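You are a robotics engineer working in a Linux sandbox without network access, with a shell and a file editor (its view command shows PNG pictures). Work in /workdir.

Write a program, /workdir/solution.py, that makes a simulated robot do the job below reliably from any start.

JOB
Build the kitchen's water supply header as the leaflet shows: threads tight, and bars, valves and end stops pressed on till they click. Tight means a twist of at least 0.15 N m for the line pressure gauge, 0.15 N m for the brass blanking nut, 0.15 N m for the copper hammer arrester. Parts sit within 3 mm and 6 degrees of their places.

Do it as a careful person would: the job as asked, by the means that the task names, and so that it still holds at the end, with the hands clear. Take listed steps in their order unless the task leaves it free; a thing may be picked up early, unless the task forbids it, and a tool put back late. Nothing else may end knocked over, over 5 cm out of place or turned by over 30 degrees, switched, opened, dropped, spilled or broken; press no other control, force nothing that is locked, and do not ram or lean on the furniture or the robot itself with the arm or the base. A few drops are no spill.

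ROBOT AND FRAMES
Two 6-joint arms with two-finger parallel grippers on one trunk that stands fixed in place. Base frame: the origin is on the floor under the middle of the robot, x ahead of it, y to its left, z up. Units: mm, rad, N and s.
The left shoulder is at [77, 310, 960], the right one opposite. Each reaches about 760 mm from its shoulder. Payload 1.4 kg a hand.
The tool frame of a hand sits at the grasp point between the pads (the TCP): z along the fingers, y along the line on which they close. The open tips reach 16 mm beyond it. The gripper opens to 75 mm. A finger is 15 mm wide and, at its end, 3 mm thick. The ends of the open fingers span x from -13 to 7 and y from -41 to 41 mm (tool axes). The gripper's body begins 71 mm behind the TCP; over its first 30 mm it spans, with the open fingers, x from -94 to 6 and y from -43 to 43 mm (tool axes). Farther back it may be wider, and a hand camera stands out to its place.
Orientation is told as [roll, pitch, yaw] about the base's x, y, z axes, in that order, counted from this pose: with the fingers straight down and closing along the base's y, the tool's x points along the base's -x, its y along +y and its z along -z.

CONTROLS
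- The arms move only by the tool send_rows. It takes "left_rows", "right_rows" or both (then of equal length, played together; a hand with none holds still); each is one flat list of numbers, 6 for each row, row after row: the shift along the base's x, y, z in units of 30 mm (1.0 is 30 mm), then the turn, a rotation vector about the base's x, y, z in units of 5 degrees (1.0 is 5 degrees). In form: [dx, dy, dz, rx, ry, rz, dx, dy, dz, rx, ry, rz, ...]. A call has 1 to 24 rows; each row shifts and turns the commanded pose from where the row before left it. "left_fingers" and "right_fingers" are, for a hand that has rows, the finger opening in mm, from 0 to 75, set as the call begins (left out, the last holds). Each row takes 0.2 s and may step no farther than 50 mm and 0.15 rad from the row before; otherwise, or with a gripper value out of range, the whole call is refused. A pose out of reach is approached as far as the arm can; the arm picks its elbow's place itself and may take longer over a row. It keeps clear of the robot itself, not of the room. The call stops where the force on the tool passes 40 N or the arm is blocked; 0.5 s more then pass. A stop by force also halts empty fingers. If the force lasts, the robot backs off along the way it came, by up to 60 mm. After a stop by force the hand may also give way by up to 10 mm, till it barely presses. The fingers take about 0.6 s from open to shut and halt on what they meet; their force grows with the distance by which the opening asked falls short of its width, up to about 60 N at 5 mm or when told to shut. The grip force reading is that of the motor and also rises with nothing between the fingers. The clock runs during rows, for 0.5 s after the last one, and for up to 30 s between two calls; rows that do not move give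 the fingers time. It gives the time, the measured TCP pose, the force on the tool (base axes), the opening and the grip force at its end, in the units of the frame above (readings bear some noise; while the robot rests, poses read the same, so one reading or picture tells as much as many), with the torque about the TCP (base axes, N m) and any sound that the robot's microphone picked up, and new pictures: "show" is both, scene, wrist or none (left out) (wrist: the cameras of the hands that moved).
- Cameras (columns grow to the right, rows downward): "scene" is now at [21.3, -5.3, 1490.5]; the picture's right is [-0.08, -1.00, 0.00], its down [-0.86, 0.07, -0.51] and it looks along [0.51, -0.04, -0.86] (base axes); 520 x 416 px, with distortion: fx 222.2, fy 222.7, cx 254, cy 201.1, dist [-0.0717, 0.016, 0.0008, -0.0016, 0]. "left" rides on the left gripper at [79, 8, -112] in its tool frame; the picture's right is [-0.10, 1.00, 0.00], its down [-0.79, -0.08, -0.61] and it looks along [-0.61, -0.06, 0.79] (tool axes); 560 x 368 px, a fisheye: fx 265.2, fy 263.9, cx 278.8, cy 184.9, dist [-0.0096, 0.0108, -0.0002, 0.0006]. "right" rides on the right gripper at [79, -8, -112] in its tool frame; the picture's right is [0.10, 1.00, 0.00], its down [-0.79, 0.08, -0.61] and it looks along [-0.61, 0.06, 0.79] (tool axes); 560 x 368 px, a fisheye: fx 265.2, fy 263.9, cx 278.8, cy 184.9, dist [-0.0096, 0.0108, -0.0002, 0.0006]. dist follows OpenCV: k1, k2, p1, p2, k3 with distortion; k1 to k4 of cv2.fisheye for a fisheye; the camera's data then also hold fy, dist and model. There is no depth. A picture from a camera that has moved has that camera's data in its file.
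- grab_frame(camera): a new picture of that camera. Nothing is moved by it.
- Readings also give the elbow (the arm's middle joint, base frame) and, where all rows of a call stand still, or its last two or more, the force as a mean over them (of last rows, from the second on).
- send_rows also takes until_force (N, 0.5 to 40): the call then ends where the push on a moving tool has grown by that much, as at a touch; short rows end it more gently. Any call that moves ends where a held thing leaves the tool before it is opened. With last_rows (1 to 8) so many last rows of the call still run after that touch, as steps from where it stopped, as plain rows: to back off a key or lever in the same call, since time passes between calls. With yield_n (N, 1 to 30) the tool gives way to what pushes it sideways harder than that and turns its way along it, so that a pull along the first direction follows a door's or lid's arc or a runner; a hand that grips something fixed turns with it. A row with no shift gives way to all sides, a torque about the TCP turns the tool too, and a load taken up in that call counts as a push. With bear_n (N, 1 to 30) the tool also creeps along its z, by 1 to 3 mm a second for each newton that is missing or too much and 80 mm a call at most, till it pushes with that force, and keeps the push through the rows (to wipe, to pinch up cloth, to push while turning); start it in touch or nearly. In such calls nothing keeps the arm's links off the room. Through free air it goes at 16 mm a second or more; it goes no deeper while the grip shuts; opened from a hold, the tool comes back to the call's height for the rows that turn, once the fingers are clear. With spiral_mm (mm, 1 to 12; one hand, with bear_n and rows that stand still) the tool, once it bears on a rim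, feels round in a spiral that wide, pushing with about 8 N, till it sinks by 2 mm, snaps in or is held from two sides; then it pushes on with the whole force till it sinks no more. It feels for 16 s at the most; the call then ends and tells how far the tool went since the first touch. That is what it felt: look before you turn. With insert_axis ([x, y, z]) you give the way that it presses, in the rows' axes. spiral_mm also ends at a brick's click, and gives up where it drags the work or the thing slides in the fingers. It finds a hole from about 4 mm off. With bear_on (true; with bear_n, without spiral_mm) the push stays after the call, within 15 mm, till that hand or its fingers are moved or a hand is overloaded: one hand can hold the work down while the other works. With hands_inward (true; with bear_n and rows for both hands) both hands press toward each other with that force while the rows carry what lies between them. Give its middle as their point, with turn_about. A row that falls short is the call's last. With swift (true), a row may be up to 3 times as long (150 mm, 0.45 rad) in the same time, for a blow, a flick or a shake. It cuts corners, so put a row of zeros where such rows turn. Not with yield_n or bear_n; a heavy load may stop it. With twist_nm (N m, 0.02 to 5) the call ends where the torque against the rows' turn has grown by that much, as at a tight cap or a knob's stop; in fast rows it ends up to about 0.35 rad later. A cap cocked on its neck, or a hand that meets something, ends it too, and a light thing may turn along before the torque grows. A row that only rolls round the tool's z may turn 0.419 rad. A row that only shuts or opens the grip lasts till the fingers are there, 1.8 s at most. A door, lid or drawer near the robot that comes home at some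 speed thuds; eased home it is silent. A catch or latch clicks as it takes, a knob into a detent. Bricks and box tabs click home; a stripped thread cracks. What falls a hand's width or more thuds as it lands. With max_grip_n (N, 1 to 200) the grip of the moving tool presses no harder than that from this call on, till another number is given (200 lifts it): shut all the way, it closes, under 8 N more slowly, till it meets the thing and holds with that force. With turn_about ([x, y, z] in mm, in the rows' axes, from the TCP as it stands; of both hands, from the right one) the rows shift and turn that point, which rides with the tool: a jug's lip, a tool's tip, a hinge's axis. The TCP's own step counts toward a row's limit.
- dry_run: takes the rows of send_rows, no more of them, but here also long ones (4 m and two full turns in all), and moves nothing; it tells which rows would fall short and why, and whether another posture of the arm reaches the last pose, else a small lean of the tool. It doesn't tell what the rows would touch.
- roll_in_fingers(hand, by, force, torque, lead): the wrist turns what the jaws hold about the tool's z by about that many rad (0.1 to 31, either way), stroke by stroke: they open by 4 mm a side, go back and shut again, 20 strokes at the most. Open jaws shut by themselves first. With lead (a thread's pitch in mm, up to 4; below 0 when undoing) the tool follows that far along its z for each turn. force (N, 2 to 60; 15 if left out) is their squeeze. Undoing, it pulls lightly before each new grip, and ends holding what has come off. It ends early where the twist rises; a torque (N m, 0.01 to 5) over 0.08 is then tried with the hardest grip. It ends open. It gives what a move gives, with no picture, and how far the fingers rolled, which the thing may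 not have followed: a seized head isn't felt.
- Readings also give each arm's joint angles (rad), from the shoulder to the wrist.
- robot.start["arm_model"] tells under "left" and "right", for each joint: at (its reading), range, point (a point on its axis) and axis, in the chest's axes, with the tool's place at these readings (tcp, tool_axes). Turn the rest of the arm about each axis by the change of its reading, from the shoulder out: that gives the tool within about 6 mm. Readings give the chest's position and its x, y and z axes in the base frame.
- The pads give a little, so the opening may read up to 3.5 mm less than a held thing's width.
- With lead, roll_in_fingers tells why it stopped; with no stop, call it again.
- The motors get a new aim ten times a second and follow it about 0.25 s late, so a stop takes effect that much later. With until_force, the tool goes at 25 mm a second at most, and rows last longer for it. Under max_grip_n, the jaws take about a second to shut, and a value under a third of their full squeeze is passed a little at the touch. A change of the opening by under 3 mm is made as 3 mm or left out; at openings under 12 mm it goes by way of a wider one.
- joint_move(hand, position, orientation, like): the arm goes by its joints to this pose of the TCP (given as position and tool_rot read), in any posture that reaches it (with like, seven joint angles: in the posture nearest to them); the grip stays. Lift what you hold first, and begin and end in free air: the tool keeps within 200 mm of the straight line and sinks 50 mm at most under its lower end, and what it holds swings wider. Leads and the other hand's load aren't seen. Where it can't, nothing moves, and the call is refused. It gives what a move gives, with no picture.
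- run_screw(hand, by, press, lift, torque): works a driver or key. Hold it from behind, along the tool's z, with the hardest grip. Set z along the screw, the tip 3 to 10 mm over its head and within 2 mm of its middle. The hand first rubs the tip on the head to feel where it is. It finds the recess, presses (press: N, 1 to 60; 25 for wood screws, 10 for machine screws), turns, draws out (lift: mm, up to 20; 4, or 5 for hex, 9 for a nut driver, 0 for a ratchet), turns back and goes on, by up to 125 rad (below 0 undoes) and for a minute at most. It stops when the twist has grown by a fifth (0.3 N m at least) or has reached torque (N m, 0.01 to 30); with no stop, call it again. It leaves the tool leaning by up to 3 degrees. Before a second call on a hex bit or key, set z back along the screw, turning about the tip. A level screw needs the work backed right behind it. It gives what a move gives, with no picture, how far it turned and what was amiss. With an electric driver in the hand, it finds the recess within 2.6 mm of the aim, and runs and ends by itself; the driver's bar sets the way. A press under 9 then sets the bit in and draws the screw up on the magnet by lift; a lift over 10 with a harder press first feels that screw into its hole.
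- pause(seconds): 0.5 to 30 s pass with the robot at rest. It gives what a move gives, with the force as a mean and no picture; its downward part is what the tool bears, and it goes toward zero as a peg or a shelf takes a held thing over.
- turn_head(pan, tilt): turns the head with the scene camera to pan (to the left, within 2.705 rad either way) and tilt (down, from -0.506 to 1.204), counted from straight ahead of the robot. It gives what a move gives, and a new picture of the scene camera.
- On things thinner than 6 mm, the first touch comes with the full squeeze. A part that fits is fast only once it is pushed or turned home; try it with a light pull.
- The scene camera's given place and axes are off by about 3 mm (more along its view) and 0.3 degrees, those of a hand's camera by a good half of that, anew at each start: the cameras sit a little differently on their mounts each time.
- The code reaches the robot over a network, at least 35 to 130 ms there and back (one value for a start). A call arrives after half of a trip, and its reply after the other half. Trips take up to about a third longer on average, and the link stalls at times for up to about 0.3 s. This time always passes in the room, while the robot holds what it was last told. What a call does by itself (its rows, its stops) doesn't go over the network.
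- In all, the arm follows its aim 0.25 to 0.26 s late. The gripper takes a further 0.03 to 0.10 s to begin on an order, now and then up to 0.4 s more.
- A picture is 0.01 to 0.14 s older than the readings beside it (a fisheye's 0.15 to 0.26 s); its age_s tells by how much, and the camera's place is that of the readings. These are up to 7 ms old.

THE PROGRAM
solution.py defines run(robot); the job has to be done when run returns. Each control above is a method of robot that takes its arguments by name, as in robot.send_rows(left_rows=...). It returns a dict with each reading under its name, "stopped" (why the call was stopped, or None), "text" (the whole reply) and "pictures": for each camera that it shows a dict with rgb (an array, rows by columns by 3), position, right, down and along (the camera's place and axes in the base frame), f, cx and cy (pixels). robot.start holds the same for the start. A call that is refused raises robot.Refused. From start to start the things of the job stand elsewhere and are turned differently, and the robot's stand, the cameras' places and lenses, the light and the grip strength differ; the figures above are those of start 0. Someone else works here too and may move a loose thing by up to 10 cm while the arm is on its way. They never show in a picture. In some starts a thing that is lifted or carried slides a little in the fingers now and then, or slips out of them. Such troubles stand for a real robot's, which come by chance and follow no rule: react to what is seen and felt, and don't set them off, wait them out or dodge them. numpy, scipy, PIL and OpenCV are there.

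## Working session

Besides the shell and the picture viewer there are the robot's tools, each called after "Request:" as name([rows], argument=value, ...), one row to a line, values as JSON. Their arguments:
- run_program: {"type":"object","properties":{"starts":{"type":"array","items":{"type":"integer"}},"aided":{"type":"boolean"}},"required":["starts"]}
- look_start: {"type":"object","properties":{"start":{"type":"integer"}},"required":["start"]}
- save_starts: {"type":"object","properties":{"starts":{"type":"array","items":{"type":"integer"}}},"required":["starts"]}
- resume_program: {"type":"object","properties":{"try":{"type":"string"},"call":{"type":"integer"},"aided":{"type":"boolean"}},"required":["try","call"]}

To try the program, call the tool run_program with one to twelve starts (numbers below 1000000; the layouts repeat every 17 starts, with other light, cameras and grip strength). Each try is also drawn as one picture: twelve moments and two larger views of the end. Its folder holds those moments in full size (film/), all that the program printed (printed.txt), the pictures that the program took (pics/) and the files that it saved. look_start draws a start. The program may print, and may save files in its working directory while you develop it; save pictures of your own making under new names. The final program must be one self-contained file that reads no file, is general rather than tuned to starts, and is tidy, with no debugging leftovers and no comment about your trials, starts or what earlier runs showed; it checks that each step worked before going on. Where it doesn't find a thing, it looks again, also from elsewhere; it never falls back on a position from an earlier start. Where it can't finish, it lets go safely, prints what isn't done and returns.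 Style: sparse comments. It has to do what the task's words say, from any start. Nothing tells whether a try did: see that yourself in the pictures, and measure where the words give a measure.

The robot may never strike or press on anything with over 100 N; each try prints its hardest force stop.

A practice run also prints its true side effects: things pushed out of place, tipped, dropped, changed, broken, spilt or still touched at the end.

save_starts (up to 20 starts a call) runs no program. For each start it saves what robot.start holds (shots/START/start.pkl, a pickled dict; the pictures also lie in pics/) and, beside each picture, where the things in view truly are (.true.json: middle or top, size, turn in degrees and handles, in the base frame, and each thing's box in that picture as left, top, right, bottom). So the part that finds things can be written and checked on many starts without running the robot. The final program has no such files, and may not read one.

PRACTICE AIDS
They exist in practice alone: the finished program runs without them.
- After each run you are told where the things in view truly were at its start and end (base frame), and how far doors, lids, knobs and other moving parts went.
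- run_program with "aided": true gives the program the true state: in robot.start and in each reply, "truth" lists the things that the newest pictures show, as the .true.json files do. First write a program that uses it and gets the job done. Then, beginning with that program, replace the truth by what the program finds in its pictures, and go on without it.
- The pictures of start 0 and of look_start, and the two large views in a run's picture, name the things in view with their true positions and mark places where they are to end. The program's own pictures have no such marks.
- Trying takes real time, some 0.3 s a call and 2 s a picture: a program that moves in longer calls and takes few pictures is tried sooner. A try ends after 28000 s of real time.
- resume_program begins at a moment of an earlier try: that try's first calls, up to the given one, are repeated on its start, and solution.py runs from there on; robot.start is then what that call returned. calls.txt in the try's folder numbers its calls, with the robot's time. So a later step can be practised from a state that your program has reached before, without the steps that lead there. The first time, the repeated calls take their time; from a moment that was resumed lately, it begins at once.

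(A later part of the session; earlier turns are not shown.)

```bash
cd /workdir; cat src/g_find.py src/h_job.py
```

```text
# ---------------------------------------------------------------- finding

GRID = np.stack(np.meshgrid(np.arange(250, 790, 5.0), np.arange(-680, 681, 5.0), [0], indexing="ij"), -1).reshape(-1, 3)
FLATS = ("board", "tray")
HEAD_VIEWS = ((0, 0.95), (0.3, 1.1), (-0.3, 0.85))
BOARD_VIEWS = ((-60, 90, 172, -30, 12), (10, 60, 142, -55, 42), (30, 70, 122, 5, 42), (-20, 10, 102, -25, 30), (-170, 130, 122, -45, 5))
TRAY_VIEWS = ((40, -10, 150, -30, 35), (30, 30, 150, 30, 30), (-70, 20, 150, 0, 5), (-140, -40, 130, 25, 0), (-110, 90, 130, -30, 5))
SLOTS = list(zip(np.linspace(-112, 112, 5), ("red", "blue", "blue", "red", "blue")))
TRAY_SEATS = (
    [("bar", "red", upright([10, 70, 0.5])), ("arrester", "", upright([84.3, -2, 0.4]))]
    + [("stop", "", upright([x, -72, 0.4])) for x, _ in SLOTS],
    [("bar", "blue", upright([10.3, -70.3, 0.6]))]
    + [("valve", colour, upright([x + 0.4, 2, 0.4], -np.pi / 2)) for x, colour in SLOTS]
    + [("pipe", colour, upright([x, 68, 0])) for x, colour in SLOTS])


def attitudes(thing):
    """The ways in which a thing may rest, with its first mark over the origin."""
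    yaws = np.arange(-12, 13, 4) * DEG if thing.kind in FLATS else YAWS if thing.kind == "bar" else [0]
    turns = [rot(EZ * yaw) for yaw in yaws]
    if thing.kind == "bar":
        turns += [turn @ rot(EX * side * np.pi / 2) for turn in turns for side in (1, -1)]
    elif thing.kind not in FLATS:
        lying = rot(EY * (65 if thing.kind == "gauge" else 90) * DEG) @ rot(EZ * np.pi / 2)
        turns += [rot(EZ * yaw) @ lying for yaw in YAWS[:36 if thing.kind == "gauge" else 18:3]]
    return [pose([*-(R @ thing.shape.marks[0][1])[:2], -(thing.shape.corners @ R[2]).min()], R) for R in turns]


def variants(thing, T):
    """The poses that fill about the same room as this one."""
    spins = dict(valve=YAWS[::3], nut=YAWS[:6:3], gauge=YAWS[:6:3], arrester=YAWS[:6:3]).get(thing.kind, [0])
    one_way = thing.kind in ("valve", "gauge", "bar") or thing.kind == "arrester" and stands(T)
    return [end @ upright(0, spin) for end in ([T] if one_way else [T, end_over_end(thing, T)]) for spin in spins]


class Colours:
    """What a shot shows of each paint, outside of the things that are known."""

    def __init__(self, shot, world):
        self.shot, self.view, self.maps = shot, inverse(shot.camera()[0]), {}
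        self.open = np.ones(shot.rgb.shape[:2], np.uint8)
        for _, shape, T in world.scenery(shot):
            for corners, (_, paint, *_) in zip(shape.parts, shape.solids):
                X = apply(T, (corners[:, None] + corners).reshape(-1, 3) / 2 if len(corners) == 8 else corners)
                if paint not in (PAINT["wood"], PAINT["green"]) and (X[:, 2] > 5).any():
                    cv2.fillConvexPoly(self.open, cv2.convexHull(np.round(shot.lens.project(X[X[:, 2] > 5])).astype(np.int32)), 0)
        self.open = cv2.erode(self.open, np.ones((3, 3), np.uint8))
        self.tints = cv2.GaussianBlur(colour_features(shot.rgb), (0, 0), 1.5 if shot.arm else 0.6)
        seen, rows, columns = self.pixels(GRID[::7] + EZ * BENCH_HEIGHT)
        around = self.tints[rows[seen], columns[seen]]
        around = around[norm(around - TINTS[PAINT["bench"]], axis=1) < 0.3]
        self.bench = np.median(np.vstack([around, TINTS[PAINT["bench"]]]), 0)

    def pixels(self, points):
        X = apply(self.view, points)
        uv = self.shot.lens.project(X)
        seen = self.shot.shows(uv) & (X[..., 2] > 5)
        columns, rows = np.moveaxis(np.round(uv * seen[..., None]).astype(int), -1, 0)
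        return seen & (self.open[rows, columns] > 0), rows, columns

    def likeness(self, paint, points):
        if paint not in self.maps:
            weights = np.float32([1, 1, 1 if paint in (PAINT["white"], PAINT["black"]) else 0.3])
            want, step = (TINTS[paint] - TINTS[PAINT["bench"]]) * weights, (self.tints - self.bench) * weights
            along = step @ unit(want)
            self.maps[paint] = (np.clip(2 * along / norm(want) - 0.3, 0, 1)
                                * np.clip(5 * along / (norm(step, axis=2) + 1e-6) - 3.6, 0, 1)).astype(np.float32)
        seen, rows, columns = self.pixels(points)
        return np.array([self.maps[paint][rows, columns] * seen, seen])


def colour_votes(thing, colours, floor):
    """Poses of a thing for which the shots show its paints, each with a score; the best first."""
    def score(marks, T, cells):
        like, seen = sum(c.likeness(paint, cells + apply(T, point)) for c in colours for paint, point in marks)
        return like / (seen + 0.5 * len(marks))

    marks, votes, likely = thing.shape.marks, [], {}
    halo = [(marks[0][0], point) for point in RING[::3] * (thing.shape.reach + 15)]
    for number, T in enumerate(attitudes(thing)):
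        height = round(apply(T, marks[0][1])[2] / 4)
        if height not in likely:
            first = score(marks[:1], T, floor)
            likely[height] = floor[np.argsort(-first)[:min(1500, (first > 0.1).sum())]]
        cells = likely[height]
        scores = score(marks, T, cells) - score(halo, pose(apply(T, thing.shape.middle) * [1, 1, 0]), cells)
        votes += [(s, number, shifted(T, cell)) for s, cell in zip(scores, cells) if s > 0.12]
    return sorted(votes, key=lambda vote: -vote[0])


def candidates(thing, colours, floor):
    """The best poses of a thing by colour, spot by spot."""
    votes = colour_votes(thing, colours, floor)
    middles = np.reshape([apply(T, thing.shape.middle)[:2] for *_, T in votes], (-1, 2))
    left = np.ones(len(votes), bool)
    while left.any():
        top = left.argmax()
        near = left & (norm(middles - middles[top], axis=1) < max(22, 0.7 * thing.shape.reach))
        left &= ~near
        poses = {}
        for i in np.flatnonzero(near):
            if votes[i][0] > 0.7 * votes[top][0]:
                poses.setdefault(votes[i][1], votes[i][2])
        yield apply(votes[top][2], thing.shape.middle), list(poses.values())


def merit(sightings):
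    return sum(s.held - 0.3 * s.count for s in sightings)


def convincing(sightings):
    return [s for s in sightings if s.held > 0.35 * s.count]


def new_thing(kind, colour="", frame=None):
    return Thing(kind, colour, SHAPES[kind](colour) if colour else SHAPES[kind](), frame)


class Finder(Hands):
    def floor(self):
        """The grid of spots, each at the height of the bench, tray or board there."""
        slabs = [apply(t.T, t.shape.parts[0]) for t in self.world.things if t.kind in FLATS]
        x, y, _ = apply(inverse(self.world.things[0].T), GRID).T
        grid = GRID[(x > -255) & (x < 150) & (abs(y) < 640)]
        return grid + Relief(slabs, BENCH_HEIGHT, np.inf).over(grid)[:, :1] * EZ

    def find_flat(self, shots, kind, shape, seats=()):
        """Finds the board or a tray in the last overview; a tray comes with the parts that it should hold."""
        world, shot, fits = self.world, shots[-1], []
        spots = candidates(Thing(kind, "", shape), [Colours(shot, world)], GRID + EZ * BENCH_HEIGHT)
        for _, (T, *_) in itertools.islice(spots, 3):
            things = [Thing(kind, "", shape, world.add(Frame(T), spread([12, 12, 0.7], [0.05, 0.05, 3])))]
            for part, colour, seat in seats:
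                link = things[0].frame, lever(T[:3, :3] @ seat[:3, 3])
                doubt = spread([0.8, 0.8, 0.3], [0.1, 0.1, 0.3 if part == "bar" else 15])
                things.append(new_thing(part, colour, world.add(Frame(T @ seat), doubt, [link])))
            fits.append((things, world.match([shot], things, (3, 1.5))))
        things, sightings = max(fits, key=lambda fit: merit(fit[1]), default=((), ()))
        self.trace("flat", things[0], [round(quality(f[1]) * 100) for f in fits])
        if quality(sightings) > 0.35:
            world.things += things
            world.accept(convincing(sightings))
        self.settle(shots)
        return quality(sightings) > 0.35

    def learn(self, shot, widths=()):
        self.world.accept(convincing(self.world.match([shot], self.world.things, widths)))

    def review(self, shots):
        """Fits everything to all these shots anew, and drops the parts that they don't show."""
        world = self.world
        found = [s for shot in shots for s in world.match([shot], world.things)]
        for thing in world.things[:]:
            q = quality([s for s in found if s.thing is thing and s.shot.arm])
            self.trace("review", thing, round(q * 100))
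            if thing.kind not in FLATS and q < 0.42:
                world.things.remove(thing)
        world.sightings = []
        world.accept([s for s in convincing(found) if s.thing in world.things])
        self.settle(shots)

    def survey(self):
        """Finds the board and the trays, and learns the arms' errors from close views of them."""
        for arm in self.arms:
            arm.follow([shifted(arm.T, EZ * max(0, 950 - arm.T[2, 3])), arm.home])
        flats = [("board", board_shape()), *(("tray", tray_shape(i), TRAY_SEATS[i]) for i in (0, 1))]
        shots = []
        for view in HEAD_VIEWS:
            if flats:
                shots.append(self.overview(*view))
            while flats and self.find_flat(shots, *flats[0]):
                flats.pop(0)
        if flats:
            raise Trouble(f"a {flats[0][0]} is nowhere in sight")
        board, *trays = self.world.things[:1] + [t for t in self.world.things if t.kind == "tray"]
        for arm in self.arms:
            tray = max(trays, key=lambda t: arm.sign * t.p[1])
            for middle, views in ((board.p, BOARD_VIEWS), (tray.p, TRAY_VIEWS)):
                for x, y, z, yaw, tilt in views:
                    poses = (tool_pose(middle + [x, arm.sign * y, z], arm.sign * yaw * DEG, t * DEG) for t in range(tilt, 66, 5))
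                    for T in itertools.islice((T for T in poses if arm.ease(T) > 0), 1):
                        arm.follow([T], rest=1)
                        shots.append(self.shoot(arm))
                        self.learn(shots[-1], (6, 3, 1.5))
            arm.follow([arm.home])
        self.review(shots)
        return shots

    def viewpoints(self, point):
        """An arm, and two poses from which its camera has a close, free view of a point."""
        relief = self.relief()
        ways = np.array(list(itertools.product((0, 45, 90), np.arange(0, 51, 5) * DEG, YAWS)))
        poses = np.array([tool_pose(point, yaw, tilt) @ pose([-20, 0, -100 - 25 * tilt - extra]) for extra, tilt, yaw in ways])
        choices = []
        for arm in self.arms:
            eyes = (poses @ arm.given_mount)[:, :3, 3]
            sight = point + (eyes - point)[:, None] * np.linspace(0.05, 0.8, 40)[:, None]
            costs = ways[:, 0] / 60 + ways[:, 1] ** 2 + 3 * (relief.over(sight)[..., 0] > sight[..., 2]).any(1)
            costs[(arm.ease(poses) < 3) | (relief.clearance(poses, arm.skin(75)) < 15)] = np.inf
            first = costs.argmin()
            again = costs + 3 * np.maximum(1 - norm(eyes - eyes[first], axis=1) / 150, 0)
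            choices.append((costs.min() + again.min(), arm, poses[[first, again.argmin()]]))
        cost, arm, views = min(choices, key=lambda choice: choice[0])
        return arm, views if np.isfinite(cost) else []

    def close_shots(self, point, count=2):
        arm, views = self.viewpoints(point)
        shots = []
        for T in views[:count]:
            self.clear_for(arm)
            arm.go(T, self.relief(), 75)
            shots.append(self.shoot(arm))
            self.learn(shots[-1])
        return shots

    def fit(self, thing, poses, shots, widths):
        """Fits a thing's outline from each of these poses; gives the best pose, its frame and its sightings."""
        fits = []
        for T in poses:
            if abs(T[2, 2]) > 0.99 and thing.kind != "bar":
                doubt = spread([3, 3, 0.7], [0.3, 0.3, 15])
            else:
                arm = lever(-T[:3, :3] @ thing.shape.middle)
                doubt = arm @ spread([4, 4, 3], 5 if thing.kind == "bar" else 12) @ arm.T
            thing.frame = self.world.add(Frame(T), doubt)
            found = self.world.match(shots, [thing], widths)
            fits.append((found[0].shot.camera()[0] @ found[0].T if found else T, thing.frame, found))
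        return max(fits, key=lambda fit: merit(fit[2]))

    def make_out(self, thing, poses, shots):
        T, *_ = self.fit(thing, poses, shots, (3, 1.5))
        return self.fit(thing, variants(thing, T), shots, (1.5,))[1:]

    def examine(self, thing, point, shots):
        """Tells if these close shots show the thing near this point, and takes it in if so."""
        floor = self.floor()
        floor = floor[norm((floor - point)[:, :2], axis=1) < 30 + thing.shape.reach]
        for _, poses in itertools.islice(candidates(thing, [Colours(s, self.world) for s in shots], floor), 2):
            thing.frame, found = self.make_out(thing, poses, shots)
            twin = dict(nut="stop", stop="nut").get(thing.kind)
            rival = self.make_out(new_thing(twin), poses, shots)[1] if twin and quality(found) > 0.43 else []
            self.trace("examine", thing, thing.p, thing.T[:3, 2], len(poses), round(quality(found) * 100), round(merit(found)), round(merit(rival)))
            if quality(found) > 0.43 and merit(found) > max(merit(rival), 15):
                self.world.things.append(thing)
                self.world.accept(found)
                return True
        return False

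    def searches(self, shots):
        """Sets of shots in which to look for a lost thing, each more thorough than the last."""
        yield shots or [self.shoot(arm) for arm in self.arms]
        for view in HEAD_VIEWS[:2]:
            for arm in self.arms:
                self.go_home(arm)
            yield [self.overview(*view)]
        for side, x in itertools.product((1, -1), (-160, 30)):
            yield [shot for y in (40, 200, 360, 500)
                   for shot in self.close_shots(np.array([self.world.things[0].p[0] + x, side * y, BENCH_HEIGHT + 20]), 1)]

    def find(self, thing, shots=()):
        """Looks for a thing that isn't where it should be, first in these shots."""
        if thing in self.world.things:
            self.world.things.remove(thing)
        tried = []
        for wide in self.searches(list(shots)):
            spots = candidates(thing, [Colours(s, self.world) for s in wide], self.floor()) if wide else ()
            for point, _ in list(itertools.islice(spots, 3)):
                if all(norm(point - other) > 20 for other in tried):
                    tried.append(point)
                    close = self.close_shots(point)
                    found = close and self.examine(thing, point, close)
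                    self.settle(shots)
                    if found:
                        return
        raise Trouble(f"the {thing.name} can't be found")
# ---------------------------------------------------------------- the job

OUTLETS = (("red", 1), ("red", 0), ("blue", 1), ("blue", 2), ("blue", 0))
STEPS = ([("bar", "red", None), ("bar", "blue", None), ("nut", "red", 2), ("gauge", "blue", 3)]
         + [("valve", *outlet) for outlet in OUTLETS] + [("arrester", "red", 3)]
         + [(kind, *outlet) for kind in ("pipe", "stop") for outlet in OUTLETS])


def part_for(step):
    kind, row, _ = step
    return kind, row if kind in ("bar", "valve", "pipe") else ""


def describe(step):
    kind, row, port = step
    return f"the {row} bar" if port is None else f"the {kind} at port {port + 1} of the {row} bar"


class Job(Finder):
    def __init__(self, robot):
        super().__init__(robot)
        self.parts, self.fitted = [], {}

    def take_stock(self):
        shots = self.survey()
        self.parts = [t for t in self.world.things if t.kind not in FLATS]
        missing = [part_for(step) for step in STEPS]
        for thing in self.parts:
            missing.remove((thing.kind, thing.colour))
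        # Parts with colours of their own come first, so that their brass isn't taken for the nut or a stop.
        for part in sorted(missing, key=lambda part: ("bar", "arrester", "gauge", "valve", "pipe", "nut", "stop").index(part[0])):
            self.parts.append(new_thing(*part))
            try:
                self.find(self.parts[-1], shots)
            except Trouble as trouble:
                self.recover(trouble)
        self.settle()

    def seat(self, step):
        kind, row, port = step
        if kind == "bar":
            return self.world.things[0].T @ upright([ROW if row == "red" else -ROW, 0, 8.4], -np.pi / 2)
        T = self.fitted["bar", row, None].T @ upright([PORTS[port], 0, 27.8], -np.pi / 2)
        if kind in ("pipe", "stop"):
            mate = self.fitted["valve" if kind == "pipe" else "pipe", row, port]
            return upright(apply(mate.T, EZ * (2 * mate.shape.middle[2] - MATES[kind][0])) if kind == "pipe" else
                           apply(mate.T, EZ * 75) - EZ * MATES[kind][0])
        return T

    def in_place(self, thing, seat):
        off, turn = offsets(thing, seat), rotvec((inverse(seat) @ thing.T)[:3, :3])
        self.trace("check", thing, off, turn / DEG)
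        return (norm(off[:, :2], axis=1).max() < 2.5 and off[:, 2].max() < 1.8 and angle_between(thing.T[:3, 2], EZ) < 5 * DEG
                and (thing.kind not in ("bar", "valve") or abs(turn[2]) < 4.5 * DEG))

    def choose(self, step):
        """The loose part for this step that is the easiest to bring."""
        loose = [t for t in self.parts if (t.kind, t.colour) == part_for(step) and t not in self.fitted.values()]
        known = [t for t in loose if t in self.world.things]
        handy = [t for t in known if stands(t.T)] or known or loose[:1]
        return handy[0] if len(handy) == 1 else min(handy, key=lambda t: self.plan(t, self.seat(step)).cost)

    def fetch(self, thing, step):
        """Takes a part in a grip that suits its seat. Gives the arm, and the place as it is known at any time."""
        for toll in (2, 4, 8, 16, 32):
            leg = self.plan(thing, self.seat(step), toll)
            self.trace("leg", thing, leg)
            if not np.isfinite(leg.cost):
                break
            spin = inverse(self.seat(step)) @ leg.end
            self.take(leg.arm, thing, leg.grasp)
            if leg.final:
                return leg.arm, lambda: self.seat(step) @ spin
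            self.set_down(leg.arm, leg.end)
        raise Trouble(f"there is no way to take the {thing.name}")

    def push_on(self, thing, step):
        started = mated(thing, self.seat(step))
        arm, place = self.fetch(thing, step)
        clicks = self.clicks
        if not started:
            self.lower(arm, place)
        self.press(arm, place, clicks)
        if not self.look(arm, thing, [([0.7, 0.7, 1.5], [1, 1, 2] if thing.kind != "bar" else 0.5), ([2, 2, 5], 4)]):
            raise Lost(thing, "didn't stay on")
        if not self.in_place(thing, self.seat(step)):
            raise Trouble(f"the {thing.name} isn't home")
        if thing.kind != "pipe" and self.clicks == clicks:
            raise Trouble(f"the {thing.name} hasn't clicked")

    def screw_on(self, thing, step):
        if not mated(thing, self.seat(step)):
            arm, place = self.fetch(thing, step)
            self.lower(arm, place)
            self.catch_thread(arm, place)
        self.screw(thing, lambda: self.seat(step))

    def recover(self, trouble):
        """Gets both hands empty and clear."""
        print(trouble)
        if isinstance(trouble, Lost) and trouble.thing in self.world.things:
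            self.world.things.remove(trouble.thing)
        for arm in self.arms:
            try:
                if arm.load:
                    self.check_grip(arm)
                    self.put_away(arm)
            except Trouble as further:
                self.recover(further) if not arm.load else self.release(arm, arm.T)

    def mount(self, step):
        thing = self.choose(step)
        for _ in range(6):
            try:
                if thing not in self.world.things:
                    self.find(thing)
                (self.screw_on if thing.kind in THREADED else self.push_on)(thing, step)
                self.fitted[step] = thing
                return
            except Trouble as trouble:
                self.recover(trouble)
        raise Trouble(f"{describe(step)} won't go on")

    def build(self):
        if not self.parts:
            self.take_stock()
            self.trace("save", "stock")
        for step in STEPS:
            if step not in self.fitted:
                self.mount(step)
                self.trace("save", step)
        for arm in self.arms:
            self.go_home(arm)


def run(robot):
    job = Job(robot)
    try:
        job.build()
    except Trouble as trouble:
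        print(trouble)
    left = [describe(step) for step in STEPS if step not in job.fitted]
    print("Not done: " + ", ".join(left) if left else "The header is built.")
```

```bash
cd /workdir; cat dev/harness.py dev/core.py dev/sh.py dev/t5.py dev/t6.py; ls runs; df -h . | tail -1; free -m
```

```text
from core import *
import core,io,sys,traceback
SKIP=('taken','stops so far','stopped in','left_','right_','chest','head','time','left joints','right joints','truth')
def notes(r): return [l for l in r['text'].split('\n') if not l.startswith(SKIP)]
class Tap:
    """Logs calls; counts them for checkpoints."""
    def __init__(s,robot,n=0,verbose=False):
        s._r=robot;s.start=robot.start;s.Refused=robot.Refused;s.n=n;s.f=open('calls.pkl','wb');s.verbose=verbose;s.last=None;s.truth=None;s.t=0
        s._log('start',{},robot.start)
    def _log(s,name,kw,r):
        d={k:v for k,v in r.items() if k!='pictures'}
        d['pictures']={c:{**{k:v for k,v in p.items() if k!='rgb'},'png':cv2.imencode('.png',p['rgb'])[1]} for c,p in (r.get('pictures') or {}).items()}
        pickle.dump((s.n,name,kw,d),s.f);s.f.flush()
    def __getattr__(s,name):
        def f(**kw):
            s.n+=1;r=getattr(s._r,name)(**kw);s._log(name,kw,r);s.last=r;s.t=r.get('time',s.t)
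            if r.get('truth'):s.truth=r['truth']
            if s.verbose and name!='grab_frame' and (notes(r) or r['stopped']):print(f'  #{s.n}',r['stopped'] or '',notes(r))
            return r
        return f
def readlog(path):
    out=[];f=open(path+'/calls.pkl','rb')
    while True:
        try:n,name,kw,d=pickle.load(f)
        except Exception:return out
        for p in d['pictures'].values():p['rgb']=cv2.imdecode(p.pop('png'),1)
        out.append((n,name,kw,d))
def save(job,name):
    robot=job.robot;job.robot=None
    Shot.__getstate__=lambda s:{**s.__dict__,'blurs':{}}
    pickle.dump((robot.n,job),open(f'ck_{name}.pkl','wb'));job.robot=robot
    print(f'== checkpoint {name} at call {robot.n} t={robot.t}')
def load(path,robot=None,verbose=True):
    n,job=pickle.load(open(path if path.startswith('/') else '/workdir/runs/'+path,'rb'))
    job.robot=Tap(robot,n,verbose) if robot else None
    if not hasattr(job,'log'):job.log=[]
    for a in job.arms:
        for k,v in dict(unsure=3.,lead=np.zeros(6),wrench=np.zeros(6),contact=np.zeros(3)).items():a.__dict__.setdefault(k,v)
    return job
def pr(*a): print(*[np.round(x,1) if isinstance(x,(np.ndarray,float,np.floating)) else x for x in a],flush=True)
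def d6(A,B): return difference(A,B)*[1,1,1,57.3,57.3,57.3]
def pix(sh,u,v,z,flipped=True):
    if flipped and sh.arm: u,v=559-u,367-v
    C=sh.camera()[0];d=C[:3,:3]@sh.lens.rays(np.array([u,v],float));return C[:3,3]+d*(z-C[2,3])/d[2]
def ortho(sh,X,half=40,n=400,z0=None,z1=None,grid=True):
    """view of a vertical plane through X facing the camera"""
    C=sh.camera()[0];X=np.array(X,float);r=unit(cross(X-C[:3,3],EZ));k=n/(2*half)
    z0=-10 if z0 is None else z0;z1=z0+2*half if z1 is None else z1
    us=np.arange(-half,half,1/k);vs=np.arange(z1,z0,-1/k)
    P=X+us[None,:,None]*r+vs[:,None,None]*EZ
    uv=sh.lens.project(apply(inverse(C),P)).astype(np.float32)
    im=cv2.remap(sh.rgb,uv[...,0],uv[...,1],cv2.INTER_CUBIC)[...,::-1];im=np.ascontiguousarray((255*(im/255)**.75).astype(np.uint8));ov=im.copy()
    if grid:
        for a in range(-200,200,10):
            x=int((a+half)*k);y=int((z1-a)*k)
            cv2.line(ov,(x,0),(x,9999),(255,255,0));cv2.line(ov,(0,y),(9999,y),(255,255,0))
            for m in(im,ov):cv2.putText(m,str(a),(1,y-1),0,.35,(255,255,255))
    return cv2.addWeighted(im,.75,ov,.25,0)
def tri(obs):
    A=np.zeros((3,3));b=np.zeros(3);L=[]
    for sh,u,v in obs:
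        if sh.arm:u,v=559-u,367-v
        C=sh.camera()[0];d=C[:3,:3]@sh.lens.rays(np.array([u,v],float));M=np.eye(3)-np.outer(d,d);A+=M;b+=M@C[:3,3];L.append((M,C[:3,3]))
    X=np.linalg.solve(A,b);return X.round(),round(max(norm(M@(X-c)) for M,c in L),1)
PINCH=np.array([-1,0,8.])
def grasp(p,yaw,tilt): return tool_pose(p,yaw*DEG,tilt*DEG)@pose(-PINCH)
def named(rig,n,k=0): return [t for t in rig.world.things if t.name==n][k]
def look(rig,arms,things=None,widths=()):
    w=rig.world;S=[rig.shoot(a) for a in arms];rig.shots=getattr(rig,'shots',[])+S
    Q=[x for x in w.match(S,things or w.things,widths) if x.held>.3*x.count];w.accept(Q);rig.settle()
    for s in S: cv2.imwrite(f'ov_{rig.robot.n:03d}_{s.arm.side}.png',draw(w,s))
    rig.shots=[]
    return Q
def state(a,tag=''): pr(tag,'n',a.rig.robot.n,'t',a.rig.robot.t,'dq',(a.chain.solve(a.aim)-a.q)/DEG,'F',a.force,'M',a.torque*10,'gap',a.gap,a.rig.robot.last.get(a.side+'_finger_force'))

def inhand(rig,arms,t,goal=None,noise=None,widths=()):
    if noise: rig.rehome(t,t.holder,spread(*noise))
    f0=t.frame.value;Q=look(rig,arms,widths=widths)
    pr('  seen',t.name,'changed',d6(t.frame.value,f0),'q',round(float(quality([q for q in Q if q.thing is t]))*100),'off',None if goal is None else d6(t.T,goal))

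def hands(path,robot=None,cls=None):
    rig=load(path,robot);rig.__class__=cls or Hands;rig.__dict__.pop('known_grasps',None);rig.__dict__.setdefault('clicks',0)
    for a in rig.arms:a.contact=PINCH
    return rig
def _shown(s,shot,t=None,q=0):
    cv2.imwrite(f'ov_{s.robot.n:04d}_{shot.arm.side}.jpg',draw(s.world,shot))
    if t: pr(f'  #{s.robot.n} look',t.name,'q',round(q*100),t.p,rotvec(t.T[:3,:3])/DEG)
def _trace(s,tag,t,*a): pr(f'  #{s.robot.n} t={s.robot.t}',tag,t.name,*[x*[1,1,1,57.3,57.3,57.3] if np.shape(x)==(6,) else np.ravel(x) if np.ndim(x)>1 else x for x in a])
Hands.trace=_trace
Hands.shown=_shown
def yt(T): return round(heading(cross(T[:3,1],EZ))/DEG),round(np.arctan2(-T[2,0],-T[2,2])/DEG),*([round(np.arcsin(T[2,1])/DEG)] if abs(T[2,1])>.05 else [])
def leg(L,t): pr('LEG',t.name,L.arm.side,L.final,L.cost,'h',apply(L.grasp,PINCH),'from',yt(t.T@L.grasp),'to',yt(L.end@L.grasp),L.end[:3,3])
def seen(rig,a,t,goal=None,noise=(1,1.5)):
    rig.rehome(t,t.holder,spread(*noise));f0=t.frame.value;q=rig.look(a,t,(3,1.5))
    pr('  seen',t.name,'changed',d6(t.frame.value,f0),'q',round(float(q)*100),'off',None if goal is None else d6(t.T,goal))
def wr(a,point):
    T,J,_=a.chain.forward(a.q);tau=a.STIFFNESS*(a.chain.solve(a.aim)-a.q)
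    W=np.linalg.solve((lever(T[:3,:3]@point)@J).T,tau*1000);return W*[1,1,1,1e-2,1e-2,1e-2]
def _shown(s,shot,t=None,q=0,mm=0):
    cv2.imwrite(f'ov_{s.robot.n:04d}_{shot.arm.side}.jpg',draw(s.world,shot),[cv2.IMWRITE_JPEG_QUALITY,80])
    pr(f'  #{s.robot.n} look',t.name,'q',round(q*100),'doubt',np.max(mm),t.p,rotvec(t.T[:3,:3])/DEG,*(['inhand',apply(inverse(t.frame.value),PINCH),yt(inverse(t.frame.value))] if t.holder else []))
def _trace(s,tag,t,*a):
    if tag=='save':
        s.known_grasps,k={},s.known_grasps;save(s,t if isinstance(t,str) else '%02d'%STEPS.index(t));s.known_grasps=k
        print('   cpu',round(time.process_time()),flush=True);return
    if tag=='leg':return leg(a[0],t)
    if tag=='review':return print(t.name,a[0],end='; ')
    pr(f'  #{s.robot.n} t={s.robot.t}',tag,getattr(t,'name',None) or t.side,*[x*[1,1,1,57.3,57.3,57.3] if np.shape(x)==(6,) and tag not in('lower','check') or tag=='lower' and x is a[-1] else np.ravel(x) if np.ndim(x)>1 else x for x in a])
Hands.trace=_trace;Hands.shown=_shown
def full(robot,ck=None,then=None):
    out=sys.stdout;sys.stdout=open('log.txt','w',buffering=1);t0=time.time()
    if ck: job=hands(ck,robot,Job);job.known_grasps={}
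    else: job=Job(Tap(robot,0,False))
    job.robot.verbose=True
    rec=Job.recover
    def recover(s,e): print(f'!! #{s.robot.n} t={s.robot.t}',repr(e));print(f'#{s.robot.n}',str(e)[:90],file=out);rec(s,e)
    Job.recover=recover
    try: (then or Job.build)(job)
    except Trouble as e: print('GAVE UP',e,file=out)
    except Exception: traceback.print_exc(file=sys.stdout);print(traceback.format_exc()[-500:],file=out)
    import resource
    print('DONE',len(job.fitted),'of',len(STEPS),'cpu',round(time.process_time()),'real',round(time.time()-t0),'MB',resource.getrusage(0).ru_maxrss//1024,file=out)
import os,glob
os.environ.setdefault('OMP_NUM_THREADS','1');os.environ.setdefault('OPENBLAS_NUM_THREADS','1')
for _f in sorted(glob.glob('/workdir/src/*.py')): exec(compile(open(_f).read(),_f,'exec'))
import pickle,time
np.set_printoptions(precision=2,suppress=True,linewidth=200)
cv2.setNumThreads(1)
def draw(w,shot,things=None,s=2,crop=None):
    im=cv2.resize(np.ascontiguousarray((255*(np.asarray(shot.rgb,np.float32)[...,::-1]/255)**.8).astype(np.uint8)),None,fx=s,fy=s,interpolation=cv2.INTER_CUBIC)
    for o in w.outlines([shot],things or w.things):
        o.find_edges(3);o.pull(np.zeros(6),0)
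        for uv,h in zip(o.uv,o.held):
            cv2.circle(im,tuple(np.round(((uv+.5)*s-.5)*16).astype(int)),16 if s>2 else 12,(0,255,0) if h>.5 else (255,0,255),-1,cv2.LINE_AA,4)
    if shot.arm: im=im[::-1,::-1]
    if crop: im=im[crop[1]*s:crop[3]*s,crop[0]*s:crop[2]*s]
    return np.ascontiguousarray(im)
import sys,cv2
from sheet import sheet
# usage: sh.py cols scale x0,y0,x1,y1 files...
cols=int(sys.argv[1]);s=float(sys.argv[2]);c=[int(x) for x in sys.argv[3].split(',')]
ims=[cv2.imread(f)[c[1]:c[3],c[0]:c[2]] for f in sys.argv[4:]]
sheet(ims,'/workdir/v/a.png',cols,s,[f.split('/')[-1][:-4] for f in sys.argv[4:]])
from harness import *
def seq(rig):
    w=rig.world;B=w.things[0].T
    bars={c:B@upright([x,0,8.4],-np.pi/2) for c,x in (('red',50),('blue',-50))}
    port=lambda c,i,h=0:bars[c]@upright([PORTS[i],0,27.8+h],-np.pi/2)
    V=[('red',1),('red',0),('blue',1),('blue',2),('blue',0)]
    yield from [('bar',c,bars[c]) for c in bars]
    yield 'nut','',port('red',2);yield 'gauge','',port('blue',3)
    yield from [('valve',c,port(c,i)) for c,i in V]
    yield 'arrester','',port('red',3)
    yield from [('pipe',c,port(c,i,37)) for c,i in V]
    yield from [('stop','',port(c,i,93.4)) for c,i in V]
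def sim(path):
    rig=hands(path,None,Finder);w=rig.world;done=[];rig.known_grasps={};print('==',path,w.things[0].p)
    for kind,col,goal in seq(rig):
        t0=time.time();C=[t for t in w.things if (t.kind,t.colour)==(kind,col) and t not in done];txt=''
        for k in range(3):
            C=[t for t in C if stands(t.T)] or C
            L,t=min(((rig.plan(t,goal),t) for t in C),key=lambda x:x[0].cost);C=[t]
            txt+=f' {L.arm.side[0]}{"L" if t.T[2,2]<.9 else ""} c{L.cost:.1f} h{apply(L.grasp,PINCH)[2]:.0f}{"E"*int(abs(L.grasp[2,1])>.8)} {yt(t.T@L.grasp)}>{yt(L.end@L.grasp)}'
            t.frame.value=L.end
            if L.final:break
        if kind in THREADED:
            a,g,ang=rig.best_stroke(t,goal);txt+=f' stroke {a.side[0]} {ang/DEG:.0f} {yt(g)} h{apply(g,PINCH)[2]:.0f}'
        done.append(t)
        if '-v' in sys.argv or kind in THREADED or L.cost>3 or k or 'L' in txt:print(t.name,txt,round(time.time()-t0,1))
for a in sys.argv[1:]:
    if a!='-v':sim(a)
from harness import *
def replay(run,ck,lo,hi):
    job=hands(f'{run}/ck_{ck}.pkl',None,Job);n0=pickle.load(open(f'/workdir/runs/{run}/ck_{ck}.pkl','rb'))[0]
    f=open(f'/workdir/runs/{run}/calls.pkl','rb');aim={a.side:a.aim for a in job.arms}
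    while True:
        n,name,kw,d=pickle.load(f)
        if n<=n0:continue
        if n>hi:break
        for a in job.arms:
            if a.side+'_rows' in kw:
                for r in np.reshape(kw[a.side+'_rows'],(-1,6)):aim[a.side]=nudged(aim[a.side],r*np.r_[[30]*3,[5*DEG]*3])
                rd=pose(d[a.side+'_position'],Rotation.from_euler('xyz',d[a.side+'_tool_rot']).as_matrix()@FINGERS_DOWN)
                if n>=lo:pr(n,a.side,d6(aim[a.side],rd),(a.chain.solve(aim[a.side])-a.chain.solve(rd))/DEG,'F',np.array(d[a.side+'_wrist_force']),'g',a.chain.gravity(a.chain.solve(rd)),d['stopped'] and 'STOP')
                if d['stopped']:aim[a.side]=rd
replay('025_start80','04',373,379);replay('025_start80','04',404,407);replay('025_start67','00',113,116)
002_start0
003_start0
004_start0
004_start14
005_start0
006_start3
007_start3
008_start3
009_start3
009_start8
010_start3
011_start3
012_start3
013_start3
014_start3
015_start3
016_start3
017_start3
018_start3
019_start3
020_start3
021_start23
021_start26
021_start27
021_start29
021_start31
022_start40
022_start43
022_start46
022_start48
023_start48
024_start50
024_start52
024_start57
024_start63
025_start67
025_start69
025_start74
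025_start80
/dev/vda        252G  3.2G   79G   4% /
               total        used        free      shared  buff/cache   available
Mem:            3984         318        3678          13         214        3666
Swap:              0           0           0
```

```bash
cd /workdir/runs; cut -c1-170 025_start69/log.txt | sed -n 1,140p
```

```text
  #3 t=4.9 flat board [73, 12, 11]
  #3 t=4.9 flat tray [69, 37, 37]
  #3 t=4.9 flat tray [20, 69, 15]
board 73; tray 66; red bar 67; arrester 67; stop 64; stop 68; stop 67; stop 64; stop 65; tray 70; blue bar 62; red valve 69; blue valve 67; blue valve 66; red valve 66; b
  #53 t=101.8 examine nut [398.7  60.1 739.6] [ 0. -0.  1.] 7 56 38 4
== checkpoint stock at call 53 t=101.8
   cpu 37
LEG red bar left True 0.3 h [-30.   0.  41.] from (71, 40) to (-20, 40) [587.   -0.3 765.8]
  #56 look red bar q 69 doubt 1.0 [466.5 389.7 750.1] [-0.4 -0.   1.2]
  #62 look red bar q 59 doubt 1 [585.   -3.4 796.8] [  1.2  -0.4 -91.4] inhand [-30.    0.6  39.4] (71, 39)
  #68 look red bar q 63 doubt 1 [586.3   3.6 768.4] [  0.4   1.3 -90.2] inhand [-30.2  -0.4  39.7] (71, 39)
  #68 t=134.8 lower red bar 0 [-0.8  3.9  2.5  1.1  0.6 -0.1]
  #74 look red bar q 63 doubt 1 [586.3   1.8 769.7] [ -0.2   0.4 -90.2] inhand [-30.3  -0.9  39.7] (72, 39)
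  #74 t=142.1 lower red bar 1 [-0.7  2.1  3.9  0.1  0.4 -0. ]
  #75 t=144.2 press red bar 4 [-2.2  0.7  1.6] [ 0.7 -0.3  0.8  0.   0.1  0.4]
  #76 t=145.6 press red bar 9 [ 1.8 -1.6  6.8] [ 0.9 -0.3  1.7  0.1 -0.   0.3]
  #77 t=147.1 press red bar 14 [-0.4  0.3 10.6] [ 0.4 -0.4  2.4 -0.  -0.1  0.2]
  #78  ['heard: snap']
  #78 t=148.5 press red bar 19 [-2.2  1.6 16.8] [-0.3  0.6  1.9  0.1  0.2 -0. ]
  #82 look red bar q 66 doubt 1.5 [586.1  -0.2 765.9] [ -0.6   0.7 -90.4]
  #82 t=152.7 check red bar [-0.1 -0.3  0.1 -0.1 -1.5  0. ] [-0.8  0.  -0.3]
== checkpoint 00 at call 82 t=152.7
   cpu 39
LEG blue bar right True 0.2 h [30.  0. 41.] from (73, 20) to (-10, 20) [487.   -0.  765.8]
  #85 look blue bar q 74 doubt 1.0 [ 475.7 -369.6  749. ] [-0.5  0.2 -7. ]
  #91 look blue bar q 72 doubt 1 [483.9   0.6 793.9] [  0.1  -0.3 -89.9] inhand [30.   1.7 41.7] (80, 20)
  #96 look blue bar q 69 doubt 1 [486.2  -2.3 768.6] [ -0.5  -0.5 -90.1] inhand [30.1  1.4 41.5] (80, 19)
  #96 t=177.4 lower blue bar 0 [-0.8 -2.3  2.8 -0.7  0.   0. ]
  #97 t=179.6 press blue bar 4 [-2.7 -1.8  1.6] [ 0.3 -0.2  1.1  0.1  0.  -0.3]
  #98 t=181.1 press blue bar 9 [1.5 1.6 7.8] [ 0.8  0.5  1.7  0.2 -0.  -0.3]
  #99 t=182.5 press blue bar 14 [ 2.1  1.7 12.3] [ 1.   1.1  1.6  0.3 -0.  -0.3]
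  #100  ['heard: snap']
  #100 t=183.9 press blue bar 19 [-0.1  0.2 15. ] [ 0.9  1.5  0.7  0.4 -0.2 -0.3]
  #104 look blue bar q 69 doubt 1.5 [486.3   0.4 766.1] [ -0.1   0.6 -89.9]
  #104 t=188.1 check blue bar [-0.4 -1.1  0.9 -0.4 -0.2 -0.2] [-0.4  0.3  0.2]
== checkpoint 01 at call 104 t=188.1
   cpu 42
LEG nut right True 1.5 h [ 0.  0. 17.] from (12, 35) to (40, 34) [586.4 -30.  793.5]
  #106 look nut q 63 doubt 1.0 [398.4  60.1 739.5] [-0.1  0.  22.5]
  #111 look nut q 64 doubt 1 [588.4 -31.6 817.4] [ 0.2  0.2 50.5] inhand [ 0.1  0.2 15.3] (-11, 35)
  #118 look nut q 63 doubt 1 [586.4 -30.8 802.3] [-0.  -0.3 50.6] inhand [ 0.4  0.1 15.3] (-13, 34)
  #118 t=207.3 lower nut 0 [-0.2 -0.7  8.7  0.  -1.1  0.9]
  #120 look nut q 67 doubt 1 [586.2 -30.  802. ] [ 0.1  0.1 -9.4] inhand [ 0.3  0.3 15. ] (-13, 33)
  #123 t=214.7 stroke nut right [ 0.  0. 17.] 90.0 57
  #125 look nut q 66 doubt 1.0 [586.6 -29.9 801.7] [ 0.3 -0.3 -9.7]
  #127 t=224.3 turn right [-0.8  1.2 -3.3  0.3  0.3  0.4] 0.7 1.1 [-3.8 -4.2  2.8] 27.3
  #128 t=228.2 screw nut 1 7.7 0 90.0 0.7
  #129 t=231.8 turn right [-5.3  2.7 -6.7  0.7  1.7  0.3] 0.8 1.1 [ 0.  -2.6  1. ] 26.9
  #130 t=235.7 screw nut 2 7.4 0 180.0 0.9
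  #131 t=239.3 turn right [-2.1  1.2 -2.5  0.3  0.8  0.6] 0.9 1.4 [-4.6 -4.2  2.5] 26.9
  #132 t=243.2 screw nut 3 7.0 0 270.0 1.1
  #133 t=246.8 turn right [-1.6  1.8 -0.1  0.3  0.6  0.3] 1.2 0.8 [3.6 3.  2.8] 26.9
  #135 look nut q 64 doubt 1.0 [586.9 -30.5 800.5] [ 0.1 -0.  -4.1]
  #135 t=250.7 screw nut 4 7.0 0 0.0 1.1
  #136 t=254.9 turn right [-3.9  2.2 -5.7  0.3  1.3  0.4] 1.2 2.1 [-6.5 -5.9  0.3] 26.9
  #137 t=258.8 screw nut 5 6.6 0 90.0 1.1
  #138 t=262.4 turn right [-3.3  1.7 -2.8  0.5  1.   0.6] 0.9 0.6 [3.5 1.6 2.6] 26.9
  #139 t=266.3 screw nut 6 6.2 0 180.0 1.1
  #140 t=269.9 turn right [-2.8  1.7 -5.6  0.3  1.1  0.2] 1.2 2.2 [-8.3 -7.4  2.9] 26.9
  #141 t=273.8 screw nut 7 5.8 0 270.0 1.1
  #142 t=277.4 turn right [-3.2  1.5 -5.4  0.4  1.1  0.4] 1.0 1.6 [-4.6 -4.8  2.7] 26.9
  #144 look nut q 64 doubt 1.0 [587.1 -30.5 798.9] [-0.  -0.3 -3.7]
  #144 t=281.3 screw nut 8 5.4 0 0.0 1.1
  #145 t=285.4 turn right [-4.4  2.  -7.1  0.2  1.3  0.3] 1.0 2.2 [-8.5 -7.7  1.9] 26.9
  #146 t=289.3 screw nut 9 5.0 0 90.0 1.1
  #147 t=293.0 turn right [-5.4  2.7 -9.7  0.9  1.9  0.2] 1.4 2.8 [-8.6 -8.6  2.3] 26.9
  #148 t=296.9 screw nut 10 4.7 0 180.0 1.3
  #149 t=300.5 turn right [-1.5  1.6 -1.2  0.3  0.7  0.3] 1.3 2.3 [-9.6 -9.   4.9] 26.9
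  #150 t=304.4 screw nut 11 4.3 0 270.0 1.4
  #151 t=308.1 turn right [-2.3  1.8 -2.7  0.3  0.8  0.6] 1.0 2.0 [-8.4 -8.   3.6] 26.9
  #153 look nut q 67 doubt 1.0 [587.  -30.7 797.8] [ 0.4 -0.2 -3.4]
  #153 t=311.9 screw nut 12 4.2 0 0.0 1.5
  #154 t=316.1 turn right [-4.7  2.9 -8.3  0.4  1.6  0.5] 1.2 0.4 [5.9 4.6 1.9] 26.9
  #155 t=319.9 screw nut 13 3.9 0 90.0 1.6
  #156 t=323.6 turn right [-5.4  2.4 -7.5  0.7  1.7  0.5] 1.0 0.8 [2.3 0.5 1.2] 26.9
  #157 t=327.5 screw nut 14 3.5 0 180.0 1.5
  #158 t=331.1 turn right [-3.2  2.6 -5.4  0.4  1.2  0.3] 1.7 1.1 [5.8 3.7 0.9] 26.9
  #159 t=335.0 screw nut 15 3.1 0 270.0 1.4
  #160 t=338.6 turn right [-3.6  2.  -5.5  0.5  1.1  0.3] 0.9 1.1 [-0.2 -1.6  1.9] 26.9
  #162 look nut q 62 doubt 1.0 [586.9 -30.8 796.3] [-0.2  0.1 -3.7]
  #162 t=342.5 screw nut 16 2.8 0 0.0 1.3
  #163 t=346.6 turn right [-2.4  1.3 -4.2  0.3  1.   0.3] 0.8 1.5 [-6.7 -5.4  1.7] 26.9
  #164 t=350.4 screw nut 17 2.4 0 90.0 1.1
  #165 t=354.3 turn right [-2.6  1.7 -3.8  0.4  1.1  0.4] 0.4 -0.4 [6.7 6.  1.6] 26.9
  #166 t=358.1 screw nut 18 2.0 0 180.0 1.3
  #167 t=361.9 turn right [-1.4  0.7 -2.   0.3  0.9  0.4] 0.7 0.6 [1.8 1.3 2.1] 26.9
  #168 t=365.8 screw nut 19 1.7 0 270.0 1.1
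  #169 t=369.4 turn right [-3.2  1.7 -6.1  0.4  1.1  0.5] 1.2 1.6 [-1.8 -3.1  0.4] 26.9
  #171 look nut q 60 doubt 1.0 [587.  -30.6 794.9] [ 0.1 -0.3 -3.4]
  #171 t=373.3 screw nut 20 1.4 0 0.0 1.1
  #172 t=377.4 turn right [-1.9  1.7 -2.2  0.2  0.6  0.2] 1.1 1.0 [1.9 0.3 1.4] 26.9
  #174 look nut q 65 doubt 1.0 [587.  -30.7 794.6] [  0.2   0.1 -94.1]
  #174 t=381.2 screw nut 21 1.0 0 90.0 1.1
  #175 t=385.3 turn right [-3.7  1.5 -6.3  0.6  1.2  0.7] 0.9 1.4 [-5.  -3.4  2.2] 26.9
  #177 look nut q 64 doubt 1.0 [586.9 -31.1 794.3] [ -0.2  -0.3 176.4]
  #177 t=389.2 screw nut 22 0.8 0 0.0 1.1
  #178 t=390.8 turn right [-1.6 -3.9 -7.6 -1.1  0.8 -0.5] 0.1 0.2 [ 0.5 -0.8  3.6] 26.9
  #179 t=392.1 turn right [-2.6 -3.1 -7.6 -0.8  0.4  0. ] 0.5 0.8 [4.3 0.8 1.8] 26.9
  #180 t=393.5 turn right [-3.3 -2.3 -6.9 -0.8  0.5  0.3] 2.3 2.7 [ 9.6  3.6 -0.6] 26.9
  #181 t=394.7 turn right [-3.7 -1.8 -7.5 -0.6  0.6  1. ] 1.4 1.6 [5.4 1.4 1.8] 26.9
  #182 t=395.9 turn right [-4.6 -1.5 -7.9 -0.8  1.3  1.1] 2.1 2.2 [-0.1 -1.2 -0.9] 26.9
  #183 t=397.2 turn right [-4.6  0.1 -6.8 -0.4  1.5  1.4] 2.6 2.4 [6.4 2.7 1.9] 26.9
  #184 t=398.4 turn right [-5.4  0.5 -7.9 -0.1  1.8  1.8] 3.1 3.5 [-3.2 -3.3 -0.1] 26.9
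  #185 t=399.6 turn right [-5.4  1.6 -7.4  0.3  1.9  2.1] 3.0 3.6 [-3.9 -4.2  3.1] 26.9
  #186 t=400.7 turn right [-5.3  2.  -7.6  0.5  2.1  1.5] 1.7 2.2 [-2.5 -3.7  2.4] 26.9
  #188 look nut q 66 doubt 1.0 [586.8 -31.  794. ] [ 0.3 -0.1 86.6]
  #188 t=404.5 screw nut 23 0.4 0 90.0 1.1
  #189 t=406.2 turn right [-1.  -1.6 -1.9 -0.5  0.2  0. ] 0.0 -0.1 [-1.8 -0.1  1.9] 26.9
  #190 t=407.4 turn right [-1.1 -1.1 -1.8 -0.1  0.1  0.3] 0.9 1.2 [4.3 0.7 2.6] 26.9
  #191 t=408.7 turn right [-1.  -0.6 -1.7 -0.3  0.2  1.1] 1.7 1.8 [3.1 1.5 2.4] 26.9
  #192 t=409.9 turn right [-1.6 -0.4 -1.7 -0.2  0.2  1.3] 3.2 3.3 [4.9 1.2 3.5] 26.9
  #193 t=411.1 turn right [-0.9  0.6 -2.7 -1.   0.1  3.3] 7.7 7.9 [ 0.6 -2.8  0.8] 27.4
  #195 look nut q 68 doubt 1.0 [587.  -31.3 793.8] [-0.8 -0.6 49. ]
  #195 t=413.8 screw nut 24 0.3 1 0.0 1.1
== checkpoint 02 at call 196 t=415.6
   cpu 49
LEG gauge left True 0.4 h [ 0.  0. 39.] from (-71, 40) to (-30, 40) [486.8 -89.9 793.6]
  #199 look gauge q 53 doubt 1.0 [373.6 315.2 749.4] [-0.3  0.7 -0.1]
  #204 look gauge q 52 doubt 1 [486.7 -90.1 811.2] [ 0.4 -0.6 40.8] inhand [ 0.5 -0.1 37.4] (-72, 40)
  #208 look gauge q 51 doubt 1 [486.6 -90.6 799. ] [-0.2  0.3 38.5] inhand [ 0.6 -0.3 37.2] (-70, 40)
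  #208 t=438.8 lower gauge 0 [-0.1 -0.7  5.4 -0.5  0.6 -1.4]
  #210 look gauge q 47 doubt 1 [485.7 -90.4 798.9] [ -0.9   1.2 -20.6] inhand [ 0.6 -0.8 37.2] (-69, 40)
  #213 t=446.6 stroke gauge right [ 0.  0. 39.] 120.0 75
  #217 look gauge q 70 doubt 1.0 [486.6 -91.  798.8] [ -0.7   0.4 -28.8]
  #219 t=462.0 turn right [-1.4  0.7 -4.1 -0.1  0.4  0.4] 0.9 1.2 [-4.1 -3.2  1.1] 48.6
  #220 t=466.5 screw gauge 1 6.1 0 120.0 0.7
  #221 t=470.9 turn right [-0.3  0.2 -1.7  0.2  0.3 -0.2] 1.1 1.3 [-5.2 -3.   2.9] 48.5
  #222 t=475.3 screw gauge 2 5.6 0 240.0 0.9
  #223 t=479.6 turn right [-1.3  1.1 -2.   0.7  0.6  0.1] 1.3 1.5 [-3.4 -2.1  1.3] 48.6
  #224 t=484.0 screw gauge 3 5.1 0 360.0 1.2
  #225 t=488.2 turn right [-0.1  0.  -3.   0.3  0.3 -0. ] 1.2 1.1 [3.5 1.2 1.2] 48.5
  #227 look gauge q 70 doubt 1.0 [486.9 -90.2 796.7] [  -0.3    0.  -166.1]
  #227 t=492.7 screw gauge 4 3.1 0 0.0 1.2
  #228 t=497.4 turn right [ 0.2  0.9 -0.2  0.4  0.5 -0.4] 1.4 1.3 [ 2.1 -0.3  2.7] 48.5
  #229 t=501.8 screw gauge 5 2.6 0 120.0 1.2
  #230 t=506.1 turn right [-0.6  1.1 -1.1  0.5  0.7  0. ] 1.0 1.5 [-8.3 -6.6  2.1] 48.4
  #231 t=510.5 screw gauge 6 2.1 0 240.0 1.2
  #232 t=514.8 turn right [-0.2 -0.  -0.6  0.1  0.2  0.3] 1.0 1.1 [-3.1 -1.7  2.7] 48.3
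  #233 t=519.2 screw gauge 7 1.6 0 360.0 1.3
  #234 t=523.5 turn right [-0.3 -0.1 -1.8  0.2  0.4  0.4] 0.7 0.9 [-4.9 -2.8  1.1] 48.3
```

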